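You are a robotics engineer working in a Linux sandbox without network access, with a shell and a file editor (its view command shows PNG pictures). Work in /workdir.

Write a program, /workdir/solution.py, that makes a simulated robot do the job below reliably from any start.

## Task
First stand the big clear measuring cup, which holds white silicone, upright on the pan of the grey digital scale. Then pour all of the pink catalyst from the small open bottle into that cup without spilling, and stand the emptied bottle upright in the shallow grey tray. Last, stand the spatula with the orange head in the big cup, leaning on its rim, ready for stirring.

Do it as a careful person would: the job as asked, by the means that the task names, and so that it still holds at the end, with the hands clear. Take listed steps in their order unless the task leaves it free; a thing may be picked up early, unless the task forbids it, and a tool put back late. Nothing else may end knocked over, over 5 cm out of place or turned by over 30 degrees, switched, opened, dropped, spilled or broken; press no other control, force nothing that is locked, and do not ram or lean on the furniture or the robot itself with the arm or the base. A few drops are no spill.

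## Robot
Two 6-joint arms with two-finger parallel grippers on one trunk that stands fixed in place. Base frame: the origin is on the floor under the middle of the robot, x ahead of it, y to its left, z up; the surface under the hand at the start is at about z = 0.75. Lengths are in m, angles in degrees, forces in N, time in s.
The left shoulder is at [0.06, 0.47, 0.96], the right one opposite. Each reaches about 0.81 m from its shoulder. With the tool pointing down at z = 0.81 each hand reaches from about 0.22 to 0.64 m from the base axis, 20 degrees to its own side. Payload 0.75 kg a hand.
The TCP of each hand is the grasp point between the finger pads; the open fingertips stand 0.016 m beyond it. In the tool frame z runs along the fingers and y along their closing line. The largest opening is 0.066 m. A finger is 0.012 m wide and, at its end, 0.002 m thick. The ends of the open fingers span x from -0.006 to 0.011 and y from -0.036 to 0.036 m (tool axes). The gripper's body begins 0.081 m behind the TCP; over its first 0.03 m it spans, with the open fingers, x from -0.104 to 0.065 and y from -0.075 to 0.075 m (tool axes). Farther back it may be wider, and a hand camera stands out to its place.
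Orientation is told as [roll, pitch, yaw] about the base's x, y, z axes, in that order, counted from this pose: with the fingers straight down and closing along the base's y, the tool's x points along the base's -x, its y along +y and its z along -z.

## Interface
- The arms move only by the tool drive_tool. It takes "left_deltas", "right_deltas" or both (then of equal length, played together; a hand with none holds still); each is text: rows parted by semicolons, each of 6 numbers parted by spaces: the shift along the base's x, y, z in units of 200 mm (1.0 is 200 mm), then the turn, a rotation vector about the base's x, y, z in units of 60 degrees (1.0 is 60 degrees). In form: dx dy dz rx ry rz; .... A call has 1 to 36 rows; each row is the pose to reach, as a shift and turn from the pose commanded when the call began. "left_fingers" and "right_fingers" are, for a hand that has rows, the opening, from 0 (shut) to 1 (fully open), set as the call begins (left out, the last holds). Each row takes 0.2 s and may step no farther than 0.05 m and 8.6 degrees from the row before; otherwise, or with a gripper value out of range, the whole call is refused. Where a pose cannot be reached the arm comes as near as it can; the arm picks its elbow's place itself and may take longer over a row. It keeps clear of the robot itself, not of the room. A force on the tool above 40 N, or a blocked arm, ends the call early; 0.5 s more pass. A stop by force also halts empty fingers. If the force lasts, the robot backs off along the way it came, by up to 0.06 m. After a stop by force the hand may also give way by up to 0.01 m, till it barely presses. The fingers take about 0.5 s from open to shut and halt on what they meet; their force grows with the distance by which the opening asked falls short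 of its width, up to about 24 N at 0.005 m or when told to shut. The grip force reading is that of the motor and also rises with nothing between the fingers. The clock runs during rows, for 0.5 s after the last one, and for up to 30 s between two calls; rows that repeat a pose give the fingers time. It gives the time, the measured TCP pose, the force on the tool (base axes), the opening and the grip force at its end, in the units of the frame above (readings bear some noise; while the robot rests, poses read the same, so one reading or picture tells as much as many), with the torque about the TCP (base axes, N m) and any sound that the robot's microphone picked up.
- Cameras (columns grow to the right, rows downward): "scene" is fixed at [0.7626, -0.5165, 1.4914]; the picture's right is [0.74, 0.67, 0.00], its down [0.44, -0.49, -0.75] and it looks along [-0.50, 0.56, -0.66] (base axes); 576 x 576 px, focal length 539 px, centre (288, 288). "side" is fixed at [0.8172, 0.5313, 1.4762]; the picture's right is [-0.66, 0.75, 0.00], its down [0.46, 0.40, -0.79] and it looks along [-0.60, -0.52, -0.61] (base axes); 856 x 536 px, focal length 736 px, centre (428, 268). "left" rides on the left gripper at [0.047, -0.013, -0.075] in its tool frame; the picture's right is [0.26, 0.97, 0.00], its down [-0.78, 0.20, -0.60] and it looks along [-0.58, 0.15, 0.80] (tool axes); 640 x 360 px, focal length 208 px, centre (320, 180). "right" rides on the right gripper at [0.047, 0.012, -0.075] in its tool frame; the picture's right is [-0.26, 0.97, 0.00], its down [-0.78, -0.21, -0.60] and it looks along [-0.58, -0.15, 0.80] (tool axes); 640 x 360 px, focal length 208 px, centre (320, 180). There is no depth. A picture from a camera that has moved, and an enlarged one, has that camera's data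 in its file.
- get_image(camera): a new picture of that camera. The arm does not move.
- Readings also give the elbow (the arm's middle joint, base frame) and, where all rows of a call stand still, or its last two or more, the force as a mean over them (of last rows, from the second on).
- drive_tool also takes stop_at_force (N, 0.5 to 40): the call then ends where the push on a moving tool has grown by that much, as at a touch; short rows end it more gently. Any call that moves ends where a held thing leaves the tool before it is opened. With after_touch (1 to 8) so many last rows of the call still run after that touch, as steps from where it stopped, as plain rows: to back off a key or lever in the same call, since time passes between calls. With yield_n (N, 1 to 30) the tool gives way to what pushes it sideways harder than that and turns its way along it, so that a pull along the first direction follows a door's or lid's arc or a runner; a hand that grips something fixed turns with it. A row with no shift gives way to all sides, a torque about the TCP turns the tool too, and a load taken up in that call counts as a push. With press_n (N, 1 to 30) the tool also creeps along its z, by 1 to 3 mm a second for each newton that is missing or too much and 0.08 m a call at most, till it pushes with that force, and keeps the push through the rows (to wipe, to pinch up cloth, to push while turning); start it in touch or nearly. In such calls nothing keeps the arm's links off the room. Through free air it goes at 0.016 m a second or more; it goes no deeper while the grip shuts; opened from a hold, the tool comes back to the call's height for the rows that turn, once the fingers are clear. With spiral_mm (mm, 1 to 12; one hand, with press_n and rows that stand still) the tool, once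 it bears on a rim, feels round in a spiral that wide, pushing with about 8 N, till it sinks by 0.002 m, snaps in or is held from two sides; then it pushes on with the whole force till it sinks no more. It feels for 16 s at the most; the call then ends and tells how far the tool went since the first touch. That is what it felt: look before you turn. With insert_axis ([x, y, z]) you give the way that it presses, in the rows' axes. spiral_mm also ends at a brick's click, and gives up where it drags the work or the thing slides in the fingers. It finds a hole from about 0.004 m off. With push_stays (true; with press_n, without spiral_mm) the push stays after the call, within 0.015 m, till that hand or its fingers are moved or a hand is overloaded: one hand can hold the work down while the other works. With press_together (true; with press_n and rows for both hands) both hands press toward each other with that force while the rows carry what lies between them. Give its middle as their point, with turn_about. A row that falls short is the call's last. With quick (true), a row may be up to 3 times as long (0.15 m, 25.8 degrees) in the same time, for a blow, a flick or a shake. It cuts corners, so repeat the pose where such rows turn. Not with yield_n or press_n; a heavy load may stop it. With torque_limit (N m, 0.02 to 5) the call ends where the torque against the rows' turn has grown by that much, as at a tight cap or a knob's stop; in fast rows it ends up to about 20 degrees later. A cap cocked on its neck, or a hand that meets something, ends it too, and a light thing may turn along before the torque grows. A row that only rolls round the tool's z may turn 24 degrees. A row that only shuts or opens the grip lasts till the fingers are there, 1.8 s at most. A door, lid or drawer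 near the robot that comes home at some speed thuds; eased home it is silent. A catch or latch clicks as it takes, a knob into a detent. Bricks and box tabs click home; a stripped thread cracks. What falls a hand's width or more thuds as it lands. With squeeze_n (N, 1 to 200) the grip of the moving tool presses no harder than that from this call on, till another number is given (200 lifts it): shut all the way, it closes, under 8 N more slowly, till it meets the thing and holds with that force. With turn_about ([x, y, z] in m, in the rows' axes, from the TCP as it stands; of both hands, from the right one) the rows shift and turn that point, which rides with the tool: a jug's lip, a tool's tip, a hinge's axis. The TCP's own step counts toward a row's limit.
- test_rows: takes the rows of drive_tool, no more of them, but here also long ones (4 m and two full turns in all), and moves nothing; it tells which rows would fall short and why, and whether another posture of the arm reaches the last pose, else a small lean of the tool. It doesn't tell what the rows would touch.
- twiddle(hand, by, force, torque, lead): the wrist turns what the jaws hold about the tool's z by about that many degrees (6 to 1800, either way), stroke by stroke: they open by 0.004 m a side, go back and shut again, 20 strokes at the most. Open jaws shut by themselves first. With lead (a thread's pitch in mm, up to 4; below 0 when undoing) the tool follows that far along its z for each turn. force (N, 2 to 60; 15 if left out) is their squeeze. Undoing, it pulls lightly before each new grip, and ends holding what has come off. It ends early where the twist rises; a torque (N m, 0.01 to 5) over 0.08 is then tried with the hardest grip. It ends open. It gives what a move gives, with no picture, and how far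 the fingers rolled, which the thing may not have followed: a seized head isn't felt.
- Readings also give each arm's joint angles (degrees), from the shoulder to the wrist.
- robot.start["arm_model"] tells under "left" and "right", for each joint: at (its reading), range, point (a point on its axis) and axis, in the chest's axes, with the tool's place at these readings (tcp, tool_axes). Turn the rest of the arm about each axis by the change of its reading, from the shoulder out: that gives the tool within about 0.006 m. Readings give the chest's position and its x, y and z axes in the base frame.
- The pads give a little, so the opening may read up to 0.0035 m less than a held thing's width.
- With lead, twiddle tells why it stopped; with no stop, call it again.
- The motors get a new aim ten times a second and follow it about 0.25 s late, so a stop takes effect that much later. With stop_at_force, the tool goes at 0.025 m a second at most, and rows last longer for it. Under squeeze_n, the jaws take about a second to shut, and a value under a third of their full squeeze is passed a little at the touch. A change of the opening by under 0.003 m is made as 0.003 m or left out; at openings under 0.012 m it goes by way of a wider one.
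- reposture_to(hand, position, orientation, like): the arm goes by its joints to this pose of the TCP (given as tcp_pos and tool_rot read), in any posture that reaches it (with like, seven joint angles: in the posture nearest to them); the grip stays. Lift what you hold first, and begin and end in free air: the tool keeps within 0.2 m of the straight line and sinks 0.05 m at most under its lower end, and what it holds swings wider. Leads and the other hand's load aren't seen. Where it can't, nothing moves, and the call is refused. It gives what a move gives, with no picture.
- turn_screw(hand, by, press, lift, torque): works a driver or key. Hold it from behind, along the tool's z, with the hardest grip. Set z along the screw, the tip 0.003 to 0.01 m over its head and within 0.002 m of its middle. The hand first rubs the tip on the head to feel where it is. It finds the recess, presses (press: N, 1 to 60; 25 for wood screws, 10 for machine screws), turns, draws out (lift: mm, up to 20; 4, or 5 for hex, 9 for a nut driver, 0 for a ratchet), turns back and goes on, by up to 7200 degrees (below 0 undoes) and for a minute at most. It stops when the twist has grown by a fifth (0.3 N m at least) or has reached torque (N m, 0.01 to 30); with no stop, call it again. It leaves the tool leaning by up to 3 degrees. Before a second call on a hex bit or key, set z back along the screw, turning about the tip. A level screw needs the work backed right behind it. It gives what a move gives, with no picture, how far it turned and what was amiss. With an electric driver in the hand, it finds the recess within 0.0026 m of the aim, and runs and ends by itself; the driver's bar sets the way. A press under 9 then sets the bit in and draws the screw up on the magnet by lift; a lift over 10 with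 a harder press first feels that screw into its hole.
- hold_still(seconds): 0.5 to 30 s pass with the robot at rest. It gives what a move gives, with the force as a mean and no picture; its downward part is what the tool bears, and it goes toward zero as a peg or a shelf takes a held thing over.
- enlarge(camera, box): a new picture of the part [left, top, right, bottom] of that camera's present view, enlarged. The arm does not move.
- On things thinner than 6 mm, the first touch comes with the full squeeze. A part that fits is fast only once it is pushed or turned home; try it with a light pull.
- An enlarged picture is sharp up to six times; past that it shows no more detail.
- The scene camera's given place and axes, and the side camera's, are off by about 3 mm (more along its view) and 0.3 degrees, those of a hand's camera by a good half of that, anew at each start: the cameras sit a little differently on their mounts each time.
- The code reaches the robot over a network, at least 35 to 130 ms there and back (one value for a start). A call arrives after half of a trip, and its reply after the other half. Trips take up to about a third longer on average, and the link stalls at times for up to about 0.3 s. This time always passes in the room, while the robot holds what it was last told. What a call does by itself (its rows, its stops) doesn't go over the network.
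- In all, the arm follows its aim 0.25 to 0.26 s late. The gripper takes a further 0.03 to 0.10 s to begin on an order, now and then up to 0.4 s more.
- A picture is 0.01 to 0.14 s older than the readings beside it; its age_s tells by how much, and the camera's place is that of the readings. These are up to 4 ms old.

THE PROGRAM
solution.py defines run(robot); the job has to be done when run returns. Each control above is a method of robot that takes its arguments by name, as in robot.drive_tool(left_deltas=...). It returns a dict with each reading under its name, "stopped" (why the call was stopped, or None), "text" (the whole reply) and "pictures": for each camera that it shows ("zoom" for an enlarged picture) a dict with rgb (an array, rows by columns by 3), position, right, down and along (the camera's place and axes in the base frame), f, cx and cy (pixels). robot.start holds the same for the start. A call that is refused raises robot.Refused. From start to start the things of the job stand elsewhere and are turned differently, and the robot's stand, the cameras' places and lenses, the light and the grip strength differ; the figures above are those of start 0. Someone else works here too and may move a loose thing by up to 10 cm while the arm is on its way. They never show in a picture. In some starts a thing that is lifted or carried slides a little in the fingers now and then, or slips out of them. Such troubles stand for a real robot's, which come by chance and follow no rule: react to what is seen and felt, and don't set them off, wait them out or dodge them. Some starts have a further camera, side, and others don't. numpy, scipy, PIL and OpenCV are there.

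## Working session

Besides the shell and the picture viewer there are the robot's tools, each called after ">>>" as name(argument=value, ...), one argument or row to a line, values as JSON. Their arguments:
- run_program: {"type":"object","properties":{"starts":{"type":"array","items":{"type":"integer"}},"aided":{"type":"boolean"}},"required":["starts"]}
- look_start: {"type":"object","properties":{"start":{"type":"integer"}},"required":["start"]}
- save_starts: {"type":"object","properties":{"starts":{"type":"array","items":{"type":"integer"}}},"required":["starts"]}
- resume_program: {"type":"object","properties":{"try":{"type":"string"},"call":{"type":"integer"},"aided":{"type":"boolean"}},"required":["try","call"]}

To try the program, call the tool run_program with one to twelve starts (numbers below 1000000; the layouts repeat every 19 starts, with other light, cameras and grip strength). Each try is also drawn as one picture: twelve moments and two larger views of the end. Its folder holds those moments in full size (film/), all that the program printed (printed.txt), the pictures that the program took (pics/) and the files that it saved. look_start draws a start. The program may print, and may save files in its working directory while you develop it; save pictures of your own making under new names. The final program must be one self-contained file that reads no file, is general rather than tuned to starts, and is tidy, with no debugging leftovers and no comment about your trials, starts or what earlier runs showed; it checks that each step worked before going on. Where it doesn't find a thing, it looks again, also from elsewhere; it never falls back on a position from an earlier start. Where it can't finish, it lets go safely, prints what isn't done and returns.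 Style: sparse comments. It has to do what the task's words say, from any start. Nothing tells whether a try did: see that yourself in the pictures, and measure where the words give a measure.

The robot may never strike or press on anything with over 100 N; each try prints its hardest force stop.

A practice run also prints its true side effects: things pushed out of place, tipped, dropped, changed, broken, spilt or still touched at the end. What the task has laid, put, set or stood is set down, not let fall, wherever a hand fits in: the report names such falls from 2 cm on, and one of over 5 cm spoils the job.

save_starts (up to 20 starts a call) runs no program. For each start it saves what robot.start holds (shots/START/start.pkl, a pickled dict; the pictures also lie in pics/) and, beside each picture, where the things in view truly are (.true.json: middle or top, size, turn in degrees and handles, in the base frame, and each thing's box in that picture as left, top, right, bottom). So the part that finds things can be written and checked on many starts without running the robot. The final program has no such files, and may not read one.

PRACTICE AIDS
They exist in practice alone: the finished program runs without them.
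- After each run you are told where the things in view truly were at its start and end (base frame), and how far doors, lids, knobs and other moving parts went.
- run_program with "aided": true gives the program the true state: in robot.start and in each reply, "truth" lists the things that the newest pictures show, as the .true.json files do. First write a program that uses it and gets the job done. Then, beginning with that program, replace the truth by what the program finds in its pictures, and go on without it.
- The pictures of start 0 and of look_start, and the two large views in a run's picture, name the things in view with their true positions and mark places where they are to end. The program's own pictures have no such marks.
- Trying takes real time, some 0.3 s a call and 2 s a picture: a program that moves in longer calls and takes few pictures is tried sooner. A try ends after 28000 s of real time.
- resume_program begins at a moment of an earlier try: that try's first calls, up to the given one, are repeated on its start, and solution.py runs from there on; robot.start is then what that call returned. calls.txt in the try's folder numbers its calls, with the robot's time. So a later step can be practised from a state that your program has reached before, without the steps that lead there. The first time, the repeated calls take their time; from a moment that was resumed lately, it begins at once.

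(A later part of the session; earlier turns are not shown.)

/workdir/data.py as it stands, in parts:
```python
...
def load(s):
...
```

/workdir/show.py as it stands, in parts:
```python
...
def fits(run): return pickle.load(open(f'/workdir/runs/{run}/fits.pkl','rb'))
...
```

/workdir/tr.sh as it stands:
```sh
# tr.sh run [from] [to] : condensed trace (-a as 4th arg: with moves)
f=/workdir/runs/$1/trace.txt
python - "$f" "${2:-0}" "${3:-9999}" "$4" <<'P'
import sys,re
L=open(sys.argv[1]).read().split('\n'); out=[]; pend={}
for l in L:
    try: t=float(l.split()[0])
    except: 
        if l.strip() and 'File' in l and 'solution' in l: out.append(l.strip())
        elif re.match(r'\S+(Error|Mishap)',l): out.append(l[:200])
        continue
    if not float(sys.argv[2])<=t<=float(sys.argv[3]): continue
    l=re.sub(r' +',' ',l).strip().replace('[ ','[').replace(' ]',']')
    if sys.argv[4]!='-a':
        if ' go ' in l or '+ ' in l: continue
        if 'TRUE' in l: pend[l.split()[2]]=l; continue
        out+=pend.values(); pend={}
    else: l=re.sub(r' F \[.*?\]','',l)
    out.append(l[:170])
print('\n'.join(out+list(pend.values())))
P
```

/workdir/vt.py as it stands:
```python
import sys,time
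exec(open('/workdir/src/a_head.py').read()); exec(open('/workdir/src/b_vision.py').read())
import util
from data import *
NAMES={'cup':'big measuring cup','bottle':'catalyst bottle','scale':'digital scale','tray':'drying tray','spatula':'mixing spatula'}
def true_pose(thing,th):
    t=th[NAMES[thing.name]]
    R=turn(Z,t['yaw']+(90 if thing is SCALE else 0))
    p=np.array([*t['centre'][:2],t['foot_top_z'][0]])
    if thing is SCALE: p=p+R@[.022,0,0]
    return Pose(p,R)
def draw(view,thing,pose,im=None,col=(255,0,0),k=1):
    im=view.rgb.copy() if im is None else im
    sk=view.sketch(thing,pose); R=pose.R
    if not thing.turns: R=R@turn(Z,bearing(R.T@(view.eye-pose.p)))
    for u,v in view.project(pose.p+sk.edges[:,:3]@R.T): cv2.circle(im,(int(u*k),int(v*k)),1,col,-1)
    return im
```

```bash
cd /workdir; sh tr.sh 037_start84 0 82 -a | cut -c1-160
```

```text
0.0 TRUE cup [0.486, 0.244, 0.811] yaw 167.0 tilt 0
0.0 TRUE bottle [0.544, -0.073, 0.804] yaw -124.0 tilt 0
0.0 TRUE tray [0.409, -0.137, 0.761] yaw 101.0 tilt 0
0.0 TRUE spatula [0.281, -0.357, 0.754] yaw -55.0 tilt 0
0.0 TRUE scale [0.37, 0.05, 0.762] yaw -90.0 tilt 0
2.1 go l [0.296 0.428 1.08 90. 0.] err [3.2 -0.8 -2.3] off [0. 0. 3. 0. 0.] w 0.0661 q [10 -21 0 108 0 95 0] #1
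3.9 go r [0.296 -0.428 1.08 90. 0.] err [2.7 1.1 -2.7] off [0. 0. 3. 0. 0.] w 0.0661 q [10 -21 0 108 0 94 0] #2
5.4 fingers left 0.6 0.04
5.4 fit 3 scene+ scale 0.93 seen 0.99 [0.387 0.043 0.75] up [0. 0.] yaw -0
5.4 find scale [0.387 0.043 0.75]
11.6 go l [0.33 0.083 1.06 86.536 57.51] err [-0.3 1.8 -2.7] off [0. 0. 3. 0. 0.] w 0.04 q [55 21 0 61 0 95 -57] #7
13.4 go l [0.347 0.06 0.962 86.536 57.51] err [0.5 -0.6 4.7] off [0. -2. 6. -1. 1.] w 0.04 q [55 27 0 70 0 79 -58] #8
13.4 fit 4 left scale 1.26 seen 0.76 [0.407 0.043 0.755] up [-3.3 -0.4] yaw -2
13.4 learn left [0. 0.1 0.2 -2.4 1.1 -1.2] [-0.1 0.1 0. 0. -0.1 -0.]
13.4 fit 4 left scale 1.27 seen 0.75 [0.387 0.043 0.75] up [0.2 -0.1] yaw -1
13.4 sight scale [0.387 0.043 0.75]
13.4 fit 7 scene+ cup 0.56 seen 1.00 [0.483 0.241 0.75] up [0. 0.] yaw 0
13.4 fit 8 side+ cup 0.62 seen 0.76 [0.49 0.25 0.75] up [0. 0.] yaw 0
13.4 find cup [0.486 0.246 0.75]
17.9 go l [0.33 0.083 1.06 86.536 57.51] err [-6.1 -5.9 -21.6] off [0. -2. 6. -1. 1.] w 0.04 q [55 24 0 61 0 94 -58] #14
19.1 go l [0.448 0.266 1.06 86. 90.] err [-5. -7.5 -17.2] off [0. 0. 3. 0. 0.] w 0.04 q [28 15 0 73 0 91 -90] #15
20.9 go l [0.448 0.266 0.927 86. 90.] err [-4.1 1.9 9.7] off [5. 7. 20. -4. 3.] w 0.04 q [27 14 0 94 0 65 -92] #16
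21.8 go l [0.448 0.266 0.927 86. 90.] err [-3.5 2.1 3.1] off [9. 6. 10. -3. 5.] w 0.04 q [27 15 0 95 0 64 -94] #17
21.8 fit 9 left cup 0.74 seen 0.89 [0.481 0.242 0.754] up [-0.8 0.2] yaw -0
21.8 learn left [0.2 0.4 -0. -2.6 0.9 -1.2] [0.4 1.2 -0.3 0.6 -0.3 0.2]
21.8 fit 9 left cup 0.75 seen 0.89 [0.484 0.244 0.752] up [-0.9 0.3] yaw -0
21.8 sight cup [0.483 0.244 0.752]
23.2 go l [0.445 0.265 0.909 86. 90.] err [4.1 4.3 6.1] off [9. 6. 10. -3. 5.] w 0.04 q [27 16 0 96 0 61 -94] #19
24.1 go l [0.445 0.265 0.909 86. 90.] err [-0.6 0.9 -2.] off [5. 1. 4. -1. 5.] w 0.04 q [27 17 0 96 0 61 -95] #20
24.1 fit 10 left cup 0.76 seen 0.86 [0.483 0.244 0.752] up [-0.6 0.2] yaw -0
24.1 sight cup [0.482 0.244 0.752]
26.3 go l [0.444 0.264 0.839 86. 90.] err [0.1 1. 1.5] off [5. 1. 4. -1. 5.] w 0.04 q [28 23 0 101 0 51 -95] #22
26.3 fit 11 left cup 0.53 seen 0.76 [0.481 0.243 0.752] up [-0.7 -0.6] yaw -0
26.3 sight cup [0.48 0.242 0.752]
28.4 TRUE cup [0.49, 0.255, 0.811] yaw -176.0 tilt 0
28.4 fingers left 0 0.0028
28.4 fit 12 left cup 0.61 seen 0.67 [0.015 0.036 0.094] up [-4.2 3.8] yaw 62
28.4 held cup [15.3 -1.2 3.1] turn [-0.2 4.2 -0.1]
30.2 TRUE cup [0.48, 0.259, 0.813] yaw -176.0 tilt 4
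30.2 go l [0.444 0.264 0.867 86. 90.] err [-8.4 3.7 -23.1] off [5. 1. 4. -1. 5.] w 0.0028 q [28 23 0 100 0 54 -96] #26
31.5 TRUE cup [0.49, 0.255, 0.835] yaw -176.0 tilt 2
31.5 go l [0.444 0.264 0.867 86. 90.] err [0.4 -0.5 -2.3] off [13. -2. 27. -4. 5.] w 0.0028 q [28 21 0 99 0 55 -95] #27
31.5 fit 13 left cup 0.65 seen 0.67 [0.016 0.035 0.095] up [-4.4 4.2] yaw 61
33.7 TRUE cup [0.492, 0.254, 0.874] yaw -176.0 tilt 2
33.7 go l [0.444 0.264 0.908 86. 90.] err [2.7 -1.4 -3.] off [13. -2. 27. -4. 5.] w 0.0028 q [28 18 0 95 0 62 -95] #29
33.7 fit 14 left cup 0.66 seen 0.66 [0.015 0.034 0.095] up [-4. 4.3] yaw 61
33.7 fit 15 scene+ scale 0.29 seen 0.24 [0.391 0.045 0.75] up [0. 0.] yaw -4
33.7 fit 16 side+ scale 0.10 seen 0.08 [0.393 0.052 0.75] up [0. 0.] yaw -2
33.7 still scale False
33.7 TRUE cup [0.493, 0.253, 0.877] yaw -176.0 tilt 2
33.7 fit 19 side+ scale 0.83 seen 0.65 [0.574 0.527 0.75] up [0. 0.] yaw -90
33.7 find scale [0.574 0.527 0.75]
44.7 TRUE cup [0.588, 0.512, 0.893] yaw -144.0 tilt 1
44.7 go l [0.535 0.509 0.907 86. 90.] err [7.3 -8.3 15.1] off [13. -2. 27. -4. 5.] w 0.0028 q [-4 23 0 84 0 66 -95] #36
45.9 TRUE cup [0.583, 0.52, 0.881] yaw -143.0 tilt 1
45.9 go l [0.535 0.509 0.907 86. 90.] err [3.3 -1.6 4.8] off [6. 6. 12. -2. 3.] w 0.0028 q [-5 24 0 84 0 66 -94] #37
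46.9 TRUE cup [0.579, 0.523, 0.875] yaw -143.0 tilt 2
46.9 go l [0.535 0.509 0.907 86. 90.] err [-0.4 1.5 -1.1] off [3. 7. 8. -2. 4.] w 0.0028 q [-5 24 0 85 0 65 -94] #38
46.9 fit 20 left cup 0.62 seen 0.67 [0.016 0.035 0.095] up [-4.4 4.2] yaw 61
48.4 TRUE cup [0.578, 0.523, 0.858] yaw -142.0 tilt 2
48.4 go l [0.534 0.508 0.889 86. 90.] err [-1. 2.7 -0.2] off [3. 7. 8. -2. 4.] w 0.0028 q [-6 25 0 87 0 62 -94] #40
49.4 TRUE cup [0.579, 0.524, 0.851] yaw -142.0 tilt 2
49.4 go l [0.534 0.508 0.881 86. 90.] err [-0.6 2.7 0.] off [3. 7. 8. -2. 4.] w 0.0028 q [-6 26 0 88 0 61 -94] #41
50.3 TRUE cup [0.578, 0.524, 0.848] yaw -142.0 tilt 2
50.3 go l [0.534 0.508 0.879 86. 90.] err [-1.5 3. -0.3] off [3. 7. 8. -2. 4.] w 0.0028 q [-6 26 0 88 0 61 -94] #42
51.2 go l [0.534 0.508 0.877 86. 90.] err [-1.4 2.9 0.] off [3. 7. 8. -2. 4.] w 0.0028 q [-6 26 0 88 0 61 -94] #43
52.2 TRUE cup [0.578, 0.524, 0.844] yaw -142.0 tilt 2
52.2 go l [0.534 0.508 0.875 86. 90.] err [-1. 3. -0.4] off [3. 7. 8. -2. 4.] w 0.0028 q [-6 26 0 88 0 60 -94] #44
53.1 go l [0.534 0.508 0.873 86. 90.] err [-1.3 2.9 0.7] off [3. 7. 8. -2. 4.] w 0.0028 q [-6 26 0 88 0 60 -94] #45
54.1 TRUE cup [0.578, 0.524, 0.841] yaw -142.0 tilt 2
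54.1 go l [0.534 0.508 0.871 86. 90.] err [-1.7 3.1 -0.1] off [3. 7. 8. -2. 4.] w 0.0028 q [-6 27 0 89 0 60 -94] #46
55.0 TRUE cup [0.578, 0.524, 0.838] yaw -142.0 tilt 2
55.0 go l [0.534 0.508 0.869 86. 90.] err [-1.6 3.2 -0.4] off [3. 7. 8. -2. 4.] w 0.0028 q [-6 27 0 89 0 59 -94] #47
55.9 go l [0.534 0.508 0.867 86. 90.] err [-1.9 3.2 0.4] off [3. 7. 8. -2. 4.] w 0.0028 q [-6 27 0 89 0 59 -94] #48
56.9 TRUE cup [0.577, 0.524, 0.834] yaw -142.0 tilt 2
56.9 go l [0.534 0.508 0.865 86. 90.] err [-1.6 3.2 -0.5] off [3. 7. 8. -2. 4.] w 0.0028 q [-6 27 0 89 0 59 -94] #49
57.8 TRUE cup [0.577, 0.524, 0.832] yaw -142.0 tilt 2
57.8 go l [0.534 0.508 0.863 86. 90.] err [-2.6 3. -0.5] off [3. 7. 8. -2. 4.] w 0.0028 q [-6 27 0 89 0 58 -94] #50
58.8 go l [0.534 0.508 0.861 86. 90.] err [-2.2 3.1 1.] off [3. 7. 8. -2. 4.] w 0.0028 q [-6 27 0 89 0 58 -94] #51
59.7 TRUE cup [0.577, 0.524, 0.83] yaw -142.0 tilt 2
59.7 go l [0.534 0.508 0.859 86. 90.] err [-2. 3.1 1.1] off [3. 7. 8. -2. 4.] w 0.0028 q [-6 28 0 89 0 58 -94] #52
60.7 TRUE cup [0.578, 0.524, 0.828] yaw -142.0 tilt 1
60.7 go l [0.534 0.508 0.857 86. 90.] err [-1.5 3. 1.5] off [3. 7. 8. -2. 4.] w 0.0028 q [-6 28 0 90 0 58 -94] #53
61.6 go l [0.534 0.508 0.855 86. 90.] err [-1. 3. 2.7] off [3. 7. 8. -2. 4.] w 0.0028 q [-6 28 0 90 0 57 -94] #54
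62.5 go l [0.534 0.508 0.853 86. 90.] err [-0.9 3.2 3.6] off [3. 7. 8. -2. 4.] w 0.0028 q [-6 28 0 90 0 57 -94] #55
63.5 TRUE cup [0.579, 0.524, 0.826] yaw -142.0 tilt 1
63.5 go l [0.534 0.508 0.851 86. 90.] err [-0.9 3.3 4.9] off [3. 7. 8. -2. 4.] w 0.0025 q [-6 28 0 90 0 57 -94] #56
64.4 go l [0.534 0.508 0.849 86. 90.] err [-0.7 3.3 6.5] off [3. 7. 8. -2. 4.] w 0.0025 q [-6 28 0 90 0 56 -94] #57
65.4 go l [0.534 0.508 0.847 86. 90.] err [0.5 3.2 7.1] off [3. 7. 8. -2. 4.] w 0.0025 q [-6 28 0 90 0 56 -94] #58
66.3 go l [0.534 0.508 0.845 86. 90.] err [0.3 3.3 8.4] off [3. 7. 8. -2. 4.] w 0.0025 q [-6 28 0 90 0 56 -94] #59
67.3 TRUE cup [0.581, 0.524, 0.825] yaw -142.0 tilt 1
67.3 go l [0.534 0.508 0.843 86. 90.] err [0.5 3.3 10.1] off [3. 7. 8. -2. 4.] w 0.0025 q [-6 28 0 90 0 56 -94] #60
68.2 go l [0.534 0.508 0.841 86. 90.] err [1.1 3.1 10.9] off [3. 7. 8. -2. 4.] w 0.0028 q [-6 28 0 90 0 55 -94] #61
69.2 go l [0.534 0.508 0.839 86. 90.] err [1.5 3.1 12.4] off [3. 7. 8. -2. 4.] w 0.0028 q [-6 28 0 90 0 55 -94] #62
70.2 TRUE cup [0.582, 0.525, 0.823] yaw -142.0 tilt 2
70.2 go l [0.534 0.508 0.837 86. 90.] err [1.8 3.4 14.] off [3. 7. 8. -2. 4.] w 0.0028 q [-6 28 0 90 0 55 -94] #63
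71.1 go l [0.534 0.508 0.84 86. 90.] err [1.6 3.3 10.9] off [3. 7. 8. -2. 4.] w 0.0028 q [-6 28 0 90 0 55 -94] #64
71.1 touch left -16.0
71.1 MISHAP the cup does not rest where it should
72.5 TRUE cup [0.572, 0.521, 0.851] yaw -142.0 tilt 4
72.5 go l [0.534 0.508 0.91 86. 90.] err [-5.8 1.2 -26.] off [3. 7. 8. -2. 4.] w 0.0028 q [-5 27 0 86 0 65 -94] #65
73.6 TRUE cup [0.581, 0.522, 0.877] yaw -143.0 tilt 2
73.6 go l [0.534 0.508 0.91 86. 90.] err [1.9 1.3 -1.4] off [9. 6. 33. -5. 5.] w 0.0028 q [-5 25 0 84 0 66 -95] #66
75.7 TRUE cup [0.587, 0.519, 1.047] yaw -146.0 tilt 1
75.7 go l [0.533 0.508 1.06 86. 90.] err [8.7 -0.1 16.] off [9. 6. 33. -5. 5.] w 0.0028 q [-5 22 0 56 0 95 -95] #67
80.7 TRUE cup [0.491, 0.242, 1.038] yaw -179.0 tilt 1
80.7 go l [0.439 0.251 1.06 86. 90.] err [9.1 1.8 8.1] off [9. 6. 33. -5. 5.] w 0.0028 q [28 14 0 70 0 91 -95] #68
```

View /workdir/runs/037_start84/film.png

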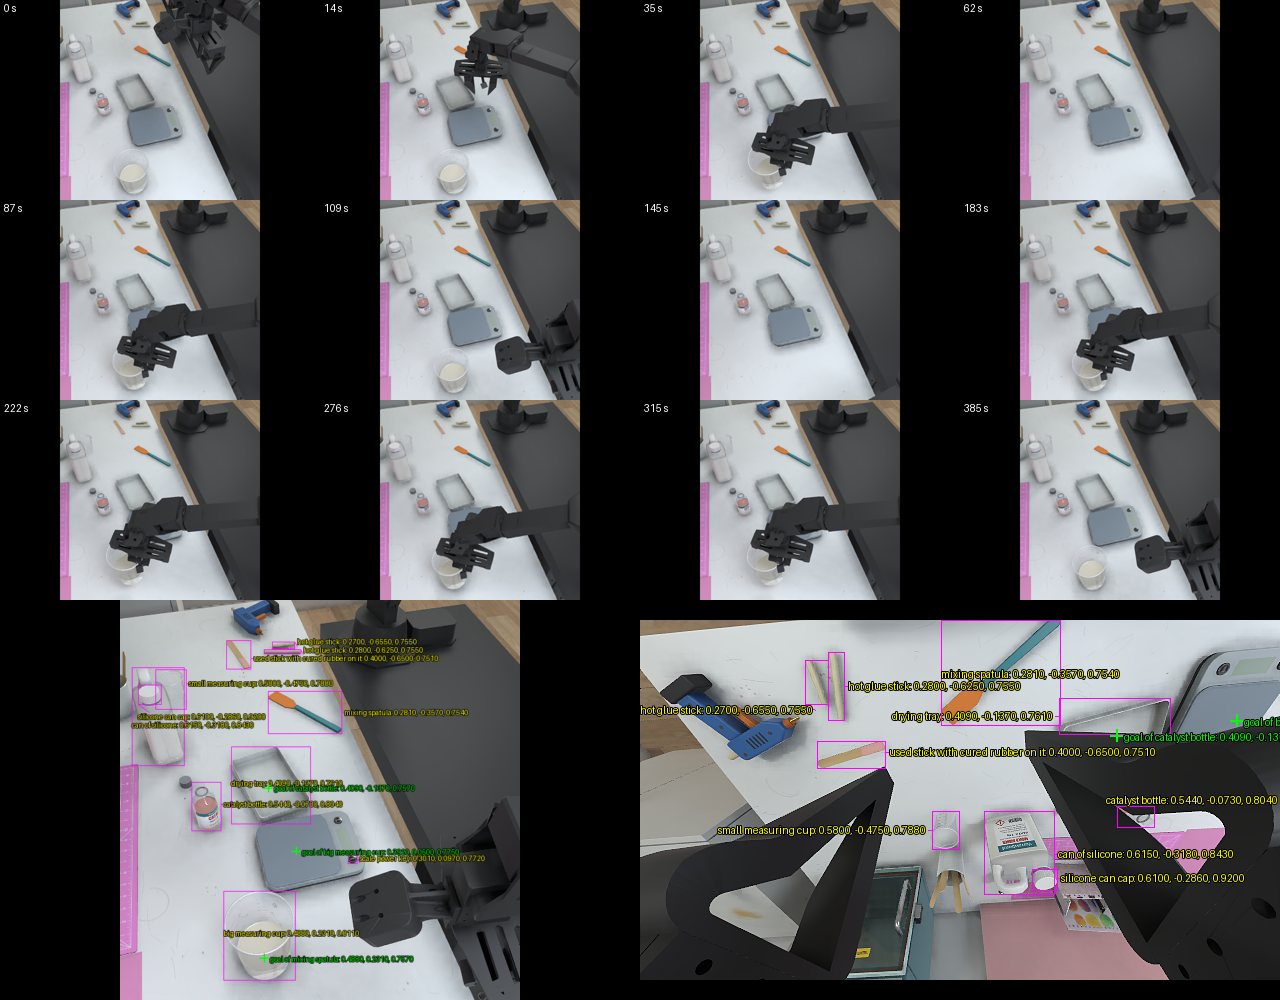

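```bash
cd /workdir && sh tr.sh 037_start81 238 256 -a | cut -c1-190; echo ...; sh tr.sh 037_start81 282 294 -a | cut -c1-190; echo ...; sh tr.sh 037_start81 335 400 -a | cut -c1-190; grep "!!" runs/037_start81/trace.txt | cut -c1-400
```

```text
238.4 go r [0.552 -0.248 0.77 90. -166.44] err [-3.2 -1.2 -1.5] off [-3. -4. 2. -0. 1.] w 0.0395 q [24 50 0 68 0 63 -166] #184
239.3 go r [0.552 -0.248 0.768 90. -166.44] err [-2.5 -1. -1.] off [-3. -4. 2. -0. 1.] w 0.0395 q [24 50 0 68 0 62 -166] #185
240.3 go r [0.552 -0.248 0.766 90. -166.44] err [-2.8 -1.1 -0.3] off [-3. -4. 2. -0. 1.] w 0.0395 q [24 50 0 68 0 62 -166] #186
241.2 go r [0.552 -0.248 0.764 90. -166.44] err [-2.7 -1.1 1.6] off [-3. -4. 2. -0. 1.] w 0.0395 q [24 50 0 68 0 62 -166] #187
242.2 go r [0.552 -0.248 0.762 90. -166.44] err [-2.6 -1. 3.6] off [-3. -4. 2. -0. 1.] w 0.0398 q [24 50 0 68 0 62 -165] #188
243.2 go r [0.552 -0.248 0.76 90. -166.44] err [-2.6 -0.9 5.5] off [-3. -4. 2. -0. 1.] w 0.0398 q [24 50 0 68 0 62 -165] #189
244.1 go r [0.552 -0.248 0.769 90. -166.44] err [-2.6 -1. -3.2] off [-3. -4. 2. -0. 1.] w 0.0395 q [24 50 0 68 0 62 -165] #190
244.1 touch right -0.4
244.1 fit 58 right spatula 1.88 seen 0.96 [0.499 -0.258 0.75] up [0.1 0.] yaw -169
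244.1 sight spatula [0.499 -0.258 0.75]
245.9 fingers right 0 0.0135
245.9 fit 59 right spatula 2.16 seen 0.72 [-0.063 -0.001 0.02] up [-0.9 -0.3] yaw -180
245.9 held spatula [-7.9 -1. 4.3] turn [-0.3 0.9 0.2]
247.6 TRUE spatula [0.485, -0.267, 0.759] yaw -171.0 tilt 2
247.6 go r [0.552 -0.248 0.794 90. -166.44] err [-9.1 -4.7 -24.9] off [-3. -4. 2. -0. 1.] w 0.0135 q [24 50 0 67 0 66 -165] #194
248.9 TRUE spatula [0.494, -0.263, 0.778] yaw -170.0 tilt 0
248.9 go r [0.552 -0.248 0.794 90. -166.44] err [-0.6 -0.4 -3.9] off [7. 1. 27. -3. 0.] w 0.0135 q [24 49 0 66 0 66 -166] #195
248.9 fit 60 right spatula 2.15 seen 0.73 [-0.065 -0.001 0.021] up [-0.7 -0.8] yaw -180
251.5 TRUE spatula [0.52, -0.256, 0.754] yaw -171.0 tilt 0
251.5 !! drive_tool stopped in row 6 (right hand): the held thing left the tool; the commanded pose is now the measured one {}
251.5 MISHAP stopped in row 6 (right hand): the held thing left the tool; the commanded pose is now the measured one
253.1 fingers right 0.6 0.04
254.1 go r [0.557 -0.246 0.91 90.436 -166.14] err [-0.9 -0.2 -3.] off [-2. -4. -0. 0. 0.] w 0.04 q [24 42 0 55 0 84 -166] #199
...
282.3 go r [0.58 -0.242 0.771 90. -166.28] err [-0.4 0.4 -5.] off [-1. -2. 3. -1. 1.] w 0.04 q [24 57 0 54 0 68 -165] #223
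282.3 touch right -0.4
282.3 fit 67 right spatula 1.88 seen 0.96 [0.526 -0.251 0.75] up [0.1 0.] yaw -170
282.3 sight spatula [0.526 -0.251 0.75]
284.1 fingers right 0 0.0135
284.1 fit 68 right spatula 2.21 seen 0.68 [-0.063 -0.001 0.019] up [-0.6 -0.5] yaw 180
284.1 held spatula [-8.4 -0.6 3.4] turn [-0.5 0.6 -0.3]
285.7 TRUE spatula [0.512, -0.259, 0.757] yaw -171.0 tilt 1
285.7 go r [0.58 -0.242 0.794 90. -166.28] err [-8. -3.2 -26.7] off [-1. -2. 3. -1. 1.] w 0.0135 q [24 57 0 54 0 71 -165] #227
287.1 TRUE spatula [0.52, -0.255, 0.777] yaw -171.0 tilt 0
287.1 go r [0.58 -0.242 0.794 90. -166.28] err [-0.6 -0. -4.9] off [7. 1. 30. -3. 1.] w 0.0135 q [24 55 0 52 0 73 -165] #228
287.1 fit 69 right spatula 2.09 seen 0.74 [-0.065 -0.001 0.021] up [-1.4 -1.2] yaw -180
289.9 TRUE spatula [0.548, -0.247, 0.754] yaw -172.0 tilt 0
289.9 !! drive_tool stopped in row 6 (right hand): the held thing left the tool; the commanded pose is now the measured one {}
289.9 MISHAP stopped in row 6 (right hand): the held thing left the tool; the commanded pose is now the measured one
291.6 fingers right 0.6 0.04
294.0 go r [0.48 -0.285 1.06 90.219 -165.26] err [7.8 4.7 -3.7] off [-2. -4. 0. 0. 0.] w 0.04 q [24 22 0 60 0 99 -165] #232
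...
339.9 TRUE spatula [0.335, -0.114, 1.094] yaw -153.0 tilt 64
340.6 go r [0.335 -0.114 1.13 15. -168.] err [17.3 5.3 18.9] off [7. 2. 33. -3. -2.] w 0.0135 q [52 -16 0 118 -1 4 -169] #269
340.6 fit 82 right spatula 2.17 seen 0.67 [-0.053 0. 0.008] up [8.8 -4.9] yaw -179
342.3 TRUE spatula [0.342, -0.103, 1.098] yaw -153.0 tilt 65
343.2 TRUE spatula [0.352, -0.091, 1.101] yaw -157.0 tilt 69
343.2 cross r dt 0.9 dc [7. 8. -1. -4. 0.] dp [8. 9. 3.] w 0.0135 q [52 -12 0 115 -1 -2 -169]
346.7 TRUE spatula [0.524, 0.081, 1.06] yaw -169.0 tilt 75
347.6 TRUE spatula [0.529, 0.086, 1.058] yaw -164.0 tilt 73
347.6 cross r dt 0.9 dc [8. 7. -1. 3. 0.] dp [6. 7. -2.] w 0.0135 q [50 38 0 56 3 3 -173]
349.0 TRUE spatula [0.545, 0.102, 1.053] yaw -169.0 tilt 75
349.0 go r [0.543 0.096 1.091 5. -168.] err [12.5 2.5 17.8] off [7. 2. 33. -3. -2.] w 0.0135 q [50 44 0 47 -5 4 -165] #275
349.7 TRUE spatula [0.544, 0.101, 1.044] yaw -168.0 tilt 74
350.6 TRUE spatula [0.542, 0.101, 1.021] yaw -171.0 tilt 75
350.6 cross r dt 0.9 dc [-6. -1. -9. -3. 1.] dp [-2. -1. -23.] w 0.0135 q [50 44 0 54 -1 -3 -168]
351.4 TRUE spatula [0.538, 0.101, 1.009] yaw -170.0 tilt 74
351.4 go r [0.543 0.096 1.091 5. -168.] err [7.5 1.1 -26.8] off [-6. -1. 15. -1. -0.] w 0.0135 q [50 44 0 55 -1 -3 -167] #278
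352.7 TRUE spatula [0.533, 0.102, 1.03] yaw -172.0 tilt 75
352.7 go r [0.543 0.096 1.091 5. -168.] err [1. 1.3 -5.2] off [-13. -2. 42. -3. -0.] w 0.0135 q [50 42 0 55 0 -3 -168] #279
353.7 TRUE spatula [0.532, 0.102, 1.036] yaw -173.0 tilt 76
353.7 go r [0.543 0.096 1.091 5. -168.] err [0.9 1.1 0.1] off [-14. -3. 47. -4. 0.] w 0.0135 q [50 42 0 55 3 -3 -171] #280
353.7 fit 83 scene+ cup with catalyst 0.67 seen 0.95 [0.505 0.104 0.778] up [0. 0.] yaw -0
353.7 still cup with catalyst True
353.7 fit 84 right spatula 2.00 seen 0.85 [-0.053 0.001 0.006] up [8.2 -5.] yaw -180
355.3 TRUE spatula [0.531, 0.102, 1.033] yaw -174.0 tilt 76
355.3 go r [0.543 0.097 1.081 5. -168.] err [-0.8 -0.2 6.7] off [-14. -3. 47. -4. 0.] w 0.0135 q [50 42 0 56 1 -4 -169] #283
356.2 TRUE spatula [0.53, 0.101, 1.03] yaw -172.0 tilt 75
356.2 go r [0.543 0.097 1.081 5. -168.] err [-0.9 -0.5 3.5] off [-13. -3. 40. -3. 0.] w 0.0135 q [50 42 0 56 1 -3 -169] #284
357.2 go r [0.543 0.097 1.081 5. -168.] err [-1. -0.5 3.5] off [-12. -3. 36. -3. 0.] w 0.0135 q [50 42 0 56 1 -3 -169] #285
358.1 go r [0.543 0.097 1.081 5. -168.] err [-1.2 -0.5 3.2] off [-11. -2. 33. -3. 0.] w 0.0135 q [50 42 0 56 1 -3 -169] #286
359.7 TRUE spatula [0.533, 0.105, 1.004] yaw -169.0 tilt 73
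360.6 TRUE spatula [0.531, 0.103, 0.992] yaw -163.0 tilt 69
360.6 cross r dt 0.9 dc [2. 2. -12. 5. 0.] dp [1. 2. -13.] w 0.0135 q [50 45 0 53 -1 3 -167]
362.1 TRUE spatula [0.533, 0.107, 0.964] yaw -160.0 tilt 67
362.1 go r [0.554 0.114 0.998 14. -168.] err [-4.7 -4.8 20.2] off [-11. -2. 33. -3. 0.] w 0.0135 q [50 49 0 51 2 4 -170] #289
363.5 TRUE spatula [0.536, 0.112, 0.943] yaw -159.0 tilt 66
363.5 go r [0.554 0.114 0.998 14. -168.] err [-0.8 0.5 -1.4] off [-7. 3. 13. -1. -0.] w 0.0135 q [50 52 0 49 4 4 -172] #290
365.5 TRUE cup [0.499, 0.099, 0.838] yaw -84.0 tilt 3
365.5 TRUE spatula [0.535, 0.117, 0.894] yaw -154.0 tilt 59
365.5 go r [0.557 0.124 0.946 21. -168.] err [-1.4 0.3 0.6] off [-7. 3. 13. -1. -0.] w 0.0135 q [51 59 0 40 0 12 -168] #291
366.5 TRUE cup [0.502, 0.1, 0.839] yaw -84.0 tilt 6
366.5 TRUE spatula [0.535, 0.117, 0.885] yaw -153.0 tilt 58
366.5 go r [0.557 0.126 0.937 22. -168.] err [-1.2 -0.3 0.2] off [-7. 3. 13. -1. -0.] w 0.0135 q [51 60 0 38 0 13 -168] #292
367.4 go r [0.557 0.126 0.935 22. -168.] err [-1.2 0.1 1.6] off [-7. 3. 13. -1. -0.] w 0.0135 q [51 60 0 38 -1 13 -167] #293
368.4 go r [0.557 0.126 0.933 22. -168.] err [-1.2 0.2 3.4] off [-7. 3. 13. -1. -0.] w 0.0135 q [51 61 0 38 -1 13 -167] #294
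369.4 go r [0.557 0.126 0.931 22. -168.] err [-1.1 0.5 5.6] off [-7. 3. 13. -1. -0.] w 0.0135 q [51 61 0 38 -1 13 -167] #295
370.3 TRUE cup [0.504, 0.1, 0.84] yaw -84.0 tilt 7
370.3 TRUE spatula [0.535, 0.118, 0.881] yaw -153.0 tilt 58
370.3 go r [0.557 0.126 0.929 22. -168.] err [-1.5 0.5 4.9] off [-7. 3. 13. -1. -0.] w 0.0135 q [51 61 0 39 -1 12 -167] #296
371.3 go r [0.557 0.126 0.927 22. -168.] err [-1.6 0.5 6.4] off [-7. 3. 13. -1. -0.] w 0.0135 q [51 61 0 39 -1 12 -167] #297
372.2 go r [0.557 0.126 0.925 22. -168.] err [-1.6 0.7 8.] off [-7. 3. 13. -1. -0.] w 0.0135 q [51 61 0 39 -1 12 -167] #298
373.2 go r [0.557 0.126 0.923 22. -168.] err [-1.2 1. 9.7] off [-7. 3. 13. -1. -0.] w 0.0135 q [51 61 0 39 -1 12 -167] #299
374.1 go r [0.557 0.126 0.921 22. -168.] err [-1.2 1.3 11.4] off [-7. 3. 13. -1. -0.] w 0.0135 q [51 61 0 39 -1 12 -167] #300
375.1 TRUE spatula [0.535, 0.118, 0.879] yaw -153.0 tilt 58
375.1 go r [0.557 0.126 0.927 22. -168.] err [-1.6 1.2 4.1] off [-7. 3. 13. -1. -0.] w 0.0135 q [51 61 0 38 -1 12 -167] #301
375.1 touch right 8.6
377.7 TRUE cup [0.503, 0.098, 0.836] yaw -85.0 tilt 0
377.7 TRUE spatula [0.502, 0.101, 0.891] yaw 172.0 tilt 76
377.7 fingers right 1 0.0658
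380.2 TRUE cup [0.512, 0.101, 0.836] yaw -85.0 tilt 0
380.2 TRUE spatula [0.537, 0.109, 0.875] yaw -168.0 tilt 58
382.8 go r [0.571 0.115 1.011 22. -168.] err [-2.8 4.8 -35.3] off [-7. 3. 13. -1. -0.] w 0.0658 q [50 61 0 29 0 22 -168] #304
383.9 !! reposture_to stopped (right hand): the force on the tool passed its limit at 40 N (the readings are from after the stop); the commanded pose is now the measured 
383.9 MISHAP stopped (right hand): the force on the tool passed its limit at 40 N (the readings are from after the stop); the commanded pose is now the measured one
385.8 go r [0.481 0.02 1.06 22.058 -167.871] err [5.6 3. -16.7] off [-5. 0. -0. 0. 0.] w 0.0658 q [50 24 0 83 -3 7 -165] #306
388.7 go r [0.296 -0.428 1.08 90. 0.] err [7.3 7.4 0.1] off [0. 0. 3. 0. 0.] w 0.0658 q [10 -21 0 108 0 94 0] #307
388.7 fit 85 scene+ cup with catalyst 0.73 seen 1.00 [0.521 0.108 0.778] up [0. 0.] yaw -0
388.7 fit 86 side+ cup with catalyst 0.66 seen 1.00 [0.513 0.101 0.778] up [0. 0.] yaw -0
388.7 still cup with catalyst True
388.7 fit 87 scene+ cup with catalyst 0.76 seen 1.00 [0.521 0.108 0.778] up [0. 0.] yaw -0
388.7 share 87 scene+ 1.0
388.7 DONE stand_spatula_in_cup
 251.5   !! drive_tool stopped in row 6 (right hand): the held thing left the tool; the commanded pose is now the measured one {}
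 289.9   !! drive_tool stopped in row 6 (right hand): the held thing left the tool; the commanded pose is now the measured one {}
 383.9   !! reposture_to stopped (right hand): the force on the tool passed its limit at 40 N (the readings are from after the stop); the commanded pose is now the measured one {}
```

```bash
cd /workdir && grep -h "cross" runs/037_start8[13]/trace.txt | sed 's/  */ /g' | cut -c1-150; sh tr.sh 037_start76 33 42 -a | cut -c1-170;  sh tr.sh 037_start76 132 145 -a | cut -c1-170
```

```text
 73.8 cross r dt 0.9 dc [ -0. 0. -21. -1. 0.] dp [ -0. 1. -20.] w 0.066 q [ 50 -12 0 131 0 -3 -160]
 80.3 cross r dt 0.8 dc [ 0. 0. 20. 1. 0.] dp [ 2. 1. 18.] w 0.066 q [ 50 -12 0 129 -6 3 -154]
 95.0 cross r dt 0.9 dc [ -1. -0. -31. -2. -0.] dp [ 2. -0. -32.] w 0.066 q [ 32 11 0 115 3 -2 -4]
 114.3 cross r dt 0.9 dc [-1. -2. 16. 3. 0.] dp [-4. -3. 10.] w 0.0408 q [32 35 0 89 -2 4 1]
 151.6 cross r dt 0.9 dc [-1. 1. -0. -4. -2.] dp [0. 2. 5.] w 0.04 q [ 50 55 0 48 0 -3 -133]
 171.2 cross r dt 0.8 dc [ 3. -2. -0. 4. 5.] dp [ 2. -2. 1.] w 0.0398 q [ 51 53 0 46 2 3 -143]
 189.9 cross r dt 0.9 dc [ -0. -0. -16. -2. 0.] dp [ 1. 0. -15.] w 0.0398 q [ 51 -1 0 124 -1 -3 2]
 215.3 cross r dt 0.9 dc [-0. 0. 32. 0. 0.] dp [ 1. 2. 31.] w 0.0655 q [ 51 -17 0 139 0 4 0]
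 343.2 cross r dt 0.9 dc [ 7. 8. -1. -4. 0.] dp [8. 9. 3.] w 0.0135 q [ 52 -12 0 115 -1 -2 -169]
 347.6 cross r dt 0.9 dc [ 8. 7. -1. 3. 0.] dp [ 6. 7. -2.] w 0.0135 q [ 50 38 0 56 3 3 -173]
 350.6 cross r dt 0.9 dc [-6. -1. -9. -3. 1.] dp [ -2. -1. -23.] w 0.0135 q [ 50 44 0 54 -1 -3 -168]
 360.6 cross r dt 0.9 dc [ 2. 2. -12. 5. 0.] dp [ 1. 2. -13.] w 0.0135 q [ 50 45 0 53 -1 3 -167]
 74.3 cross r dt 0.9 dc [ -0. 0. -21. -2. 0.] dp [ -2. -0. -23.] w 0.0659 q [ 53 -16 0 135 -2 -4 -158]
 81.0 cross r dt 0.8 dc [ 0. 0. 20. 1. 0.] dp [-1. 2. 21.] w 0.0659 q [ 53 -16 0 132 -2 3 -158]
 95.0 cross r dt 0.9 dc [ -1. -1. -31. -0. 1.] dp [ -5. -1. -29.] w 0.0659 q [ 39 -2 0 130 5 -4 -3]
 111.9 cross r dt 0.9 dc [-1. -2. 16. 2. 0.] dp [-1. -4. 14.] w 0.0406 q [ 36 15 0 108 1 3 3]
 118.6 cross r dt 0.9 dc [-6. 16. 1. -5. 0.] dp [-5. 19. 3.] w 0.0406 q [49 20 0 93 -1 -2 5]
 182.5 cross r dt 0.9 dc [ -6. -19. -1. 5. 0.] dp [ -4. -19. 2.] w 0.0402 q [ 55 6 0 109 -1 3 6]
 187.5 cross r dt 0.9 dc [ -0. -0. -20. -2. 0.] dp [ -3. 3. -23.] w 0.0402 q [ 52 -3 0 129 0 -3 6]
 213.8 cross r dt 0.9 dc [ 0. 0. 24. 1. 0.] dp [ 0. -1. 23.] w 0.0659 q [ 52 -17 0 144 1 3 4]
 261.1 cross r dt 0.9 dc [-3. 3. 1. -4. 0.] dp [-6. 4. 1.] w 0.0137 q [ 58 -15 0 122 1 -3 172]
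 298.8 cross r dt 0.9 dc [-2. 1. 11. 3. 0.] dp [-2. 4. 11.] w 0.0659 q [ 63 33 0 78 2 3 172]
34.3 TRUE cup [0.355, 0.292, 0.862] yaw -45.0 tilt 4
34.3 go l [0.315 0.313 0.907 86. 90.] err [-2.3 -0.2 -10.6] off [10. -1. 5. -2. 3.] w 0.0027 q [31 -3 0 127 0 53 -93] #30
34.3 fit 15 left cup 0.88 seen 0.64 [0.003 0.036 0.097] up [1.1 3.7] yaw 58
34.3 fit 16 scene+ scale 1.01 seen 1.00 [0.383 0.106 0.75] up [0. 0.] yaw 0
34.3 still scale True
38.3 TRUE cup [0.344, 0.24, 0.811] yaw -52.0 tilt 0
38.3 !! drive_tool stopped in row 10 (left hand): the held thing left the tool; the commanded pose is now the measured one {}
38.3 MISHAP stopped in row 10 (left hand): the held thing left the tool; the commanded pose is now the measured one
39.9 fingers left 0.6 0.0399
40.8 go l [0.348 0.221 0.91 85.091 93.557] err [-0.7 0.2 -2.7] off [7. 2. 1. 0. 0.] w 0.0399 q [40 8 0 110 0 57 -94] #35
132.9 go r [0.417 -0.227 0.819 36. 0.] err [-0.6 -0. 0.1] off [10. -6. 2. -0. 2.] w 0.066 q [33 22 0 138 0 -33 2] #120
132.9 fit 51 right bottle 1.21 seen 1.00 [0.458 -0.195 0.75] up [0.9 -1.9] yaw 0
132.9 sight bottle [0.459 -0.198 0.75]
135.5 go r [0.466 -0.193 0.802 36. 0.] err [0.6 -0.3 -0.4] off [10. -6. 2. -0. 2.] w 0.066 q [33 30 0 124 0 -28 2] #122
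135.5 fit 52 right empty bottle 1.19 seen 0.92 [0.457 -0.195 0.75] up [1.6 -1.5] yaw 0
135.5 sight empty bottle [0.459 -0.197 0.75]
137.5 fingers right 0 0.0403
137.5 fit 53 right empty bottle 1.12 seen 0.86 [0.048 0.004 0.022] up [-46.8 -2.4] yaw -129
139.3 TRUE bottle [0.459, -0.199, 0.816] yaw -126.0 tilt 2
139.3 go r [0.466 -0.193 0.83 36. 0.] err [-0.6 -1.6 -16.3] off [10. -6. 2. -0. 2.] w 0.0403 q [33 27 0 124 0 -24 1] #126
140.5 TRUE bottle [0.461, -0.195, 0.809] yaw -125.0 tilt 2
140.5 go r [0.466 -0.193 0.83 36. 0.] err [1. 1.4 -0.2] off [11. -4. 19. -2. 2.] w 0.0405 q [33 25 0 124 0 -23 2] #127
140.5 fit 54 right empty bottle 1.05 seen 0.94 [0.06 0.003 0.044] up [-41.8 -1.2] yaw -134
140.5 held empty bottle [11.8 -0.9 21.9] turn [0.8 -7.9 -0.9]
140.5 MISHAP the empty bottle has slid in the fingers
142.5 TRUE bottle [0.463, -0.194, 0.804] yaw -125.0 tilt 0
142.5 fingers right 1 0.0655
144.1 go r [0.466 -0.193 0.91 36. 0.] err [1.2 -1. -3.2] off [11. -4. 19. -2. 2.] w 0.0655 q [33 12 0 123 0 -8 2] #130
```

```bash
cd /workdir && cat show.py | head -40; sh tr.sh 037_start83 20 60; python - <<'P'
import pickle,glob,numpy as np
sc=[]
for f in sorted(glob.glob('runs/03[0567]*/fits.pkl')):
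    F=pickle.load(open(f,'rb'))
    print(f.split('/')[1],' '.join('%s:%.2f'%(x[1][:2],x[5]) for x in F if x[2]=='scale' and x[1] in('scene+','side+'))[:150])
P
```

```text
"""show.py run n n n ... : pictures with guess (blue) and fit (red)"""
from vt import *
import pickle,glob
def fits(run): return pickle.load(open(f'/workdir/runs/{run}/fits.pkl','rb'))
THINGS={t.name:t for t in globals().values() if isinstance(t,Thing)}
def overlay(run,n,plain=False):
    F=util.runpics(run); p=util.loadpic(F[n]); v=View(p); im=v.rgb.copy()
    for f in [f for f in fits(run) if f[0]==n][-1:]:
        if f[0]==n and not plain and f[2] in THINGS:
            v.eye,v.axes=f[9],f[10]
            if '-g' in sys.argv: im=draw(v,THINGS[f[2]],Pose(*f[3]),im,(0,0,255))
            im=draw(v,THINGS[f[2]],Pose(*f[4]),im); cv2.putText(im,'%s %.2f'%(f[2],f[5]),(5,45),0,.6,(255,0,0),2)
    cv2.putText(im,'%s #%d'%(run,n),(5,20),0,.6,(255,0,0),2)
    k=min(640/im.shape[1],400/im.shape[0]); return cv2.resize(im,None,fx=k,fy=k,interpolation=cv2.INTER_AREA) if k<1 else im
if __name__=='__main__':
    ims=[]
    for a in sys.argv[1:]:
        if 'start' in a: run=a
        elif a[0]!='-': ims.append(overlay(run,int(a),'-p' in sys.argv))
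    util.save('z',ims,2 if len(ims)<=4 else 3)
23.3 fit 10 left cup 0.82 seen 0.90 [0.404 0.285 0.753] up [0.2 0.1] yaw -0
23.3 learn left [0.1 0.2 0. -1.8 -0.7 -2.6] [0.5 0.1 -0.8 0.2 0.1 0.4]
23.3 fit 10 left cup 0.82 seen 0.90 [0.405 0.285 0.752] up [0.1 0.] yaw -0
23.3 sight cup [0.405 0.285 0.752]
24.6 fit 11 left cup 0.81 seen 0.85 [0.405 0.285 0.752] up [0.3 -0.1] yaw -0
24.6 sight cup [0.405 0.284 0.752]
27.8 fit 12 left cup 0.62 seen 0.76 [0.404 0.283 0.752] up [-0.2 0.2] yaw -0
27.8 sight cup [0.403 0.283 0.752]
29.7 TRUE cup [0.404, 0.292, 0.811] yaw 2.0 tilt 0
29.7 fingers left 0 0.0031
29.7 fit 13 left cup 0.68 seen 0.62 [0.011 0.035 0.089] up [-2.4 4.1] yaw 61
29.7 held cup [11.1 -2.4 2.] turn [0.1 2.5 -0.2]
32.5 TRUE cup [0.407, 0.29, 0.84] yaw 2.0 tilt 0
32.5 fit 14 left cup 0.73 seen 0.70 [0.011 0.035 0.091] up [-2. 3.4] yaw 61
34.5 TRUE cup [0.407, 0.289, 0.877] yaw 2.0 tilt 1
34.5 fit 15 left cup 0.70 seen 0.70 [0.011 0.035 0.091] up [-1.9 3.4] yaw 61
34.5 still scale True
40.2 TRUE cup [0.389, 0.099, 0.879] yaw -19.0 tilt 1
40.2 fit 17 left cup 0.68 seen 0.68 [0.011 0.035 0.091] up [-2. 3.3] yaw 61
53.1 TRUE cup [0.392, 0.097, 0.836] yaw -19.0 tilt 1
54.0 touch left -2.1
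55.6 fingers left 0.6 0.0394
58.9 fit 18 left cup 0.95 seen 0.90 [0.395 0.101 0.778] up [-0.4 0.2] yaw -0
58.9 sight cup [0.395 0.101 0.778]
030_start57 sc:1.10 si:1.19 sc:1.09 sc:0.85 si:0.87 sc:0.84 si:0.85
030_start59 sc:1.19 si:1.24 sc:1.18 sc:0.91 si:0.97
030_start60 sc:1.13 si:1.16 sc:1.17 sc:0.83 si:0.82 sc:0.84 si:0.81
030_start62 sc:1.21 si:1.29 sc:1.31 sc:0.99
030_start63 sc:1.08 si:1.09 sc:1.06 sc:0.76 si:0.88 sc:0.77 si:0.89
030_start64 sc:1.16 si:1.31 sc:1.16 sc:0.91 si:1.03
030_start68 sc:1.25 si:1.18 sc:1.27 sc:0.89 si:0.89 sc:0.90 si:0.88
030_start69 sc:1.24 si:1.10 sc:1.24 sc:0.90 si:0.84 sc:0.87 si:0.82
035_start60 sc:1.13 si:1.16 sc:1.17 sc:0.83 si:0.82 sc:0.82 si:0.81
035_start69 sc:1.24 si:1.10 sc:1.24 sc:0.91 si:0.84 sc:0.91 si:0.82
035_start70 sc:1.29 si:1.26 sc:1.25 sc:1.00
035_start71 sc:1.12 si:1.24 sc:1.09 sc:0.86 si:0.97
035_start72 sc:1.20 si:1.04 sc:1.17 sc:0.83 si:0.81 sc:0.81 si:0.81
035_start73 sc:0.94 si:1.26 sc:0.92 si:1.26 sc:0.78 si:0.88 sc:0.76 si:0.90
035_start74 sc:1.19 si:1.14 sc:1.22 si:1.15 sc:0.77 si:0.82 sc:0.78 si:0.81
035_start75 sc:1.20 si:1.08 sc:1.17 sc:0.83 si:0.80 sc:0.84 si:0.80
036_start60 sc:1.14 sc:1.17 sc:0.82 sc:0.83
036_start76 sc:1.02 sc:1.02 sc:0.73 sc:0.74 sc:0.40
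036_start77 sc:1.05 sc:1.08 sc:0.74 sc:0.75 sc:0.65
036_start78 sc:1.29 sc:1.30 sc:0.93 sc:0.93
036_start79 sc:1.13 sc:1.12 sc:0.85 sc:0.87
036_start80 sc:1.14 sc:1.14 sc:0.76 sc:0.77 sc:0.30
036_start81 sc:1.24 sc:1.24 sc:0.94 sc:0.95
036_start82 sc:1.10 sc:1.04 sc:0.84 sc:0.80 sc:0.43
037_start76 sc:1.03 si:1.19 sc:1.01 sc:0.99 sc:0.74 si:0.91 sc:0.75 si:0.91
037_start81 sc:1.25 si:1.21 sc:1.23 sc:0.98
037_start83 sc:1.29 si:1.10 sc:1.29 sc:1.01
037_start84 sc:0.93 sc:0.29 si:0.10 si:0.83 sc:0.00 si:0.63 si:0.74 si:0.47 sc:0.00 si:0.64 si:0.68 si:0.54 sc:0.00 si:0.64 si:0.61 si:0.52
037_start85 sc:1.24 si:1.06 sc:1.25 sc:0.95 si:0.79 sc:0.95 si:0.80
037_start86 sc:1.14 si:1.16 sc:1.14 sc:0.87 si:0.86 sc:0.87 si:0.84
```

```bash
cd /workdir && python show.py 037_start83 15 17 037_start84 14 19 -p; python - <<'P'
import pickle,glob,numpy as np
# per thing: room close-up scores for fits on / off the true place (aided runs only)
names={'scale':'scale','cup':'cup','cup with catalyst':'cup','bottle':'bottle','empty bottle':'bottle','tray':'tray','spatula':'spatula'}
on={};off={}
for f in sorted(glob.glob('runs/0[23]*/fits.pkl')):
    for x in pickle.load(open(f,'rb')):
        if x[1] not in('scene+','side+') or not x[8] or x[2] not in names: continue
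        t=x[8].get(names[x[2]])
        if not t: continue
        d=np.hypot(*(np.array(t['centre'][:2])-x[4][0][:2]))
        (on if d<.04 else off).setdefault(x[2],[]).append((round(x[5],2),round(d,2),f.split('/')[1]))
for k in on: print(k,len(on[k]),'on pct',np.percentile([s[0] for s in on[k]],[2,10,50,90]).round(2),'off top',sorted(off.get(k,[]),reverse=True)[:5])
P
```

```text
scale 126 on pct [0.68 0.8  0.98 1.25] off top [(0.83, np.float64(0.52), '037_start84'), (0.74, np.float64(0.51), '037_start84'), (0.68, np.float64(0.52), '037_start84'), (0.64, np.float64(0.52), '037_start84'), (0.64, np.float64(0.52), '037_start84')]
cup 124 on pct [0.41 0.6  0.72 0.83] off top []
tray 94 on pct [0.84 0.89 1.04 1.2 ] off top []
bottle 135 on pct [0.33 0.34 0.47 1.26] off top [(0.58, np.float64(0.2), '023_start49'), (0.57, np.float64(0.2), '023_start49'), (0.57, np.float64(0.2), '023_start49'), (0.57, np.float64(0.2), '023_start49'), (0.57, np.float64(0.2), '023_start49')]
spatula 50 on pct [1.59 1.8  1.9  1.94] off top []
cup with catalyst 99 on pct [0.35 0.43 0.62 0.76] off top [(0.24, np.float64(0.07), '037_start86'), (0.03, np.float64(0.07), '037_start86')]
```

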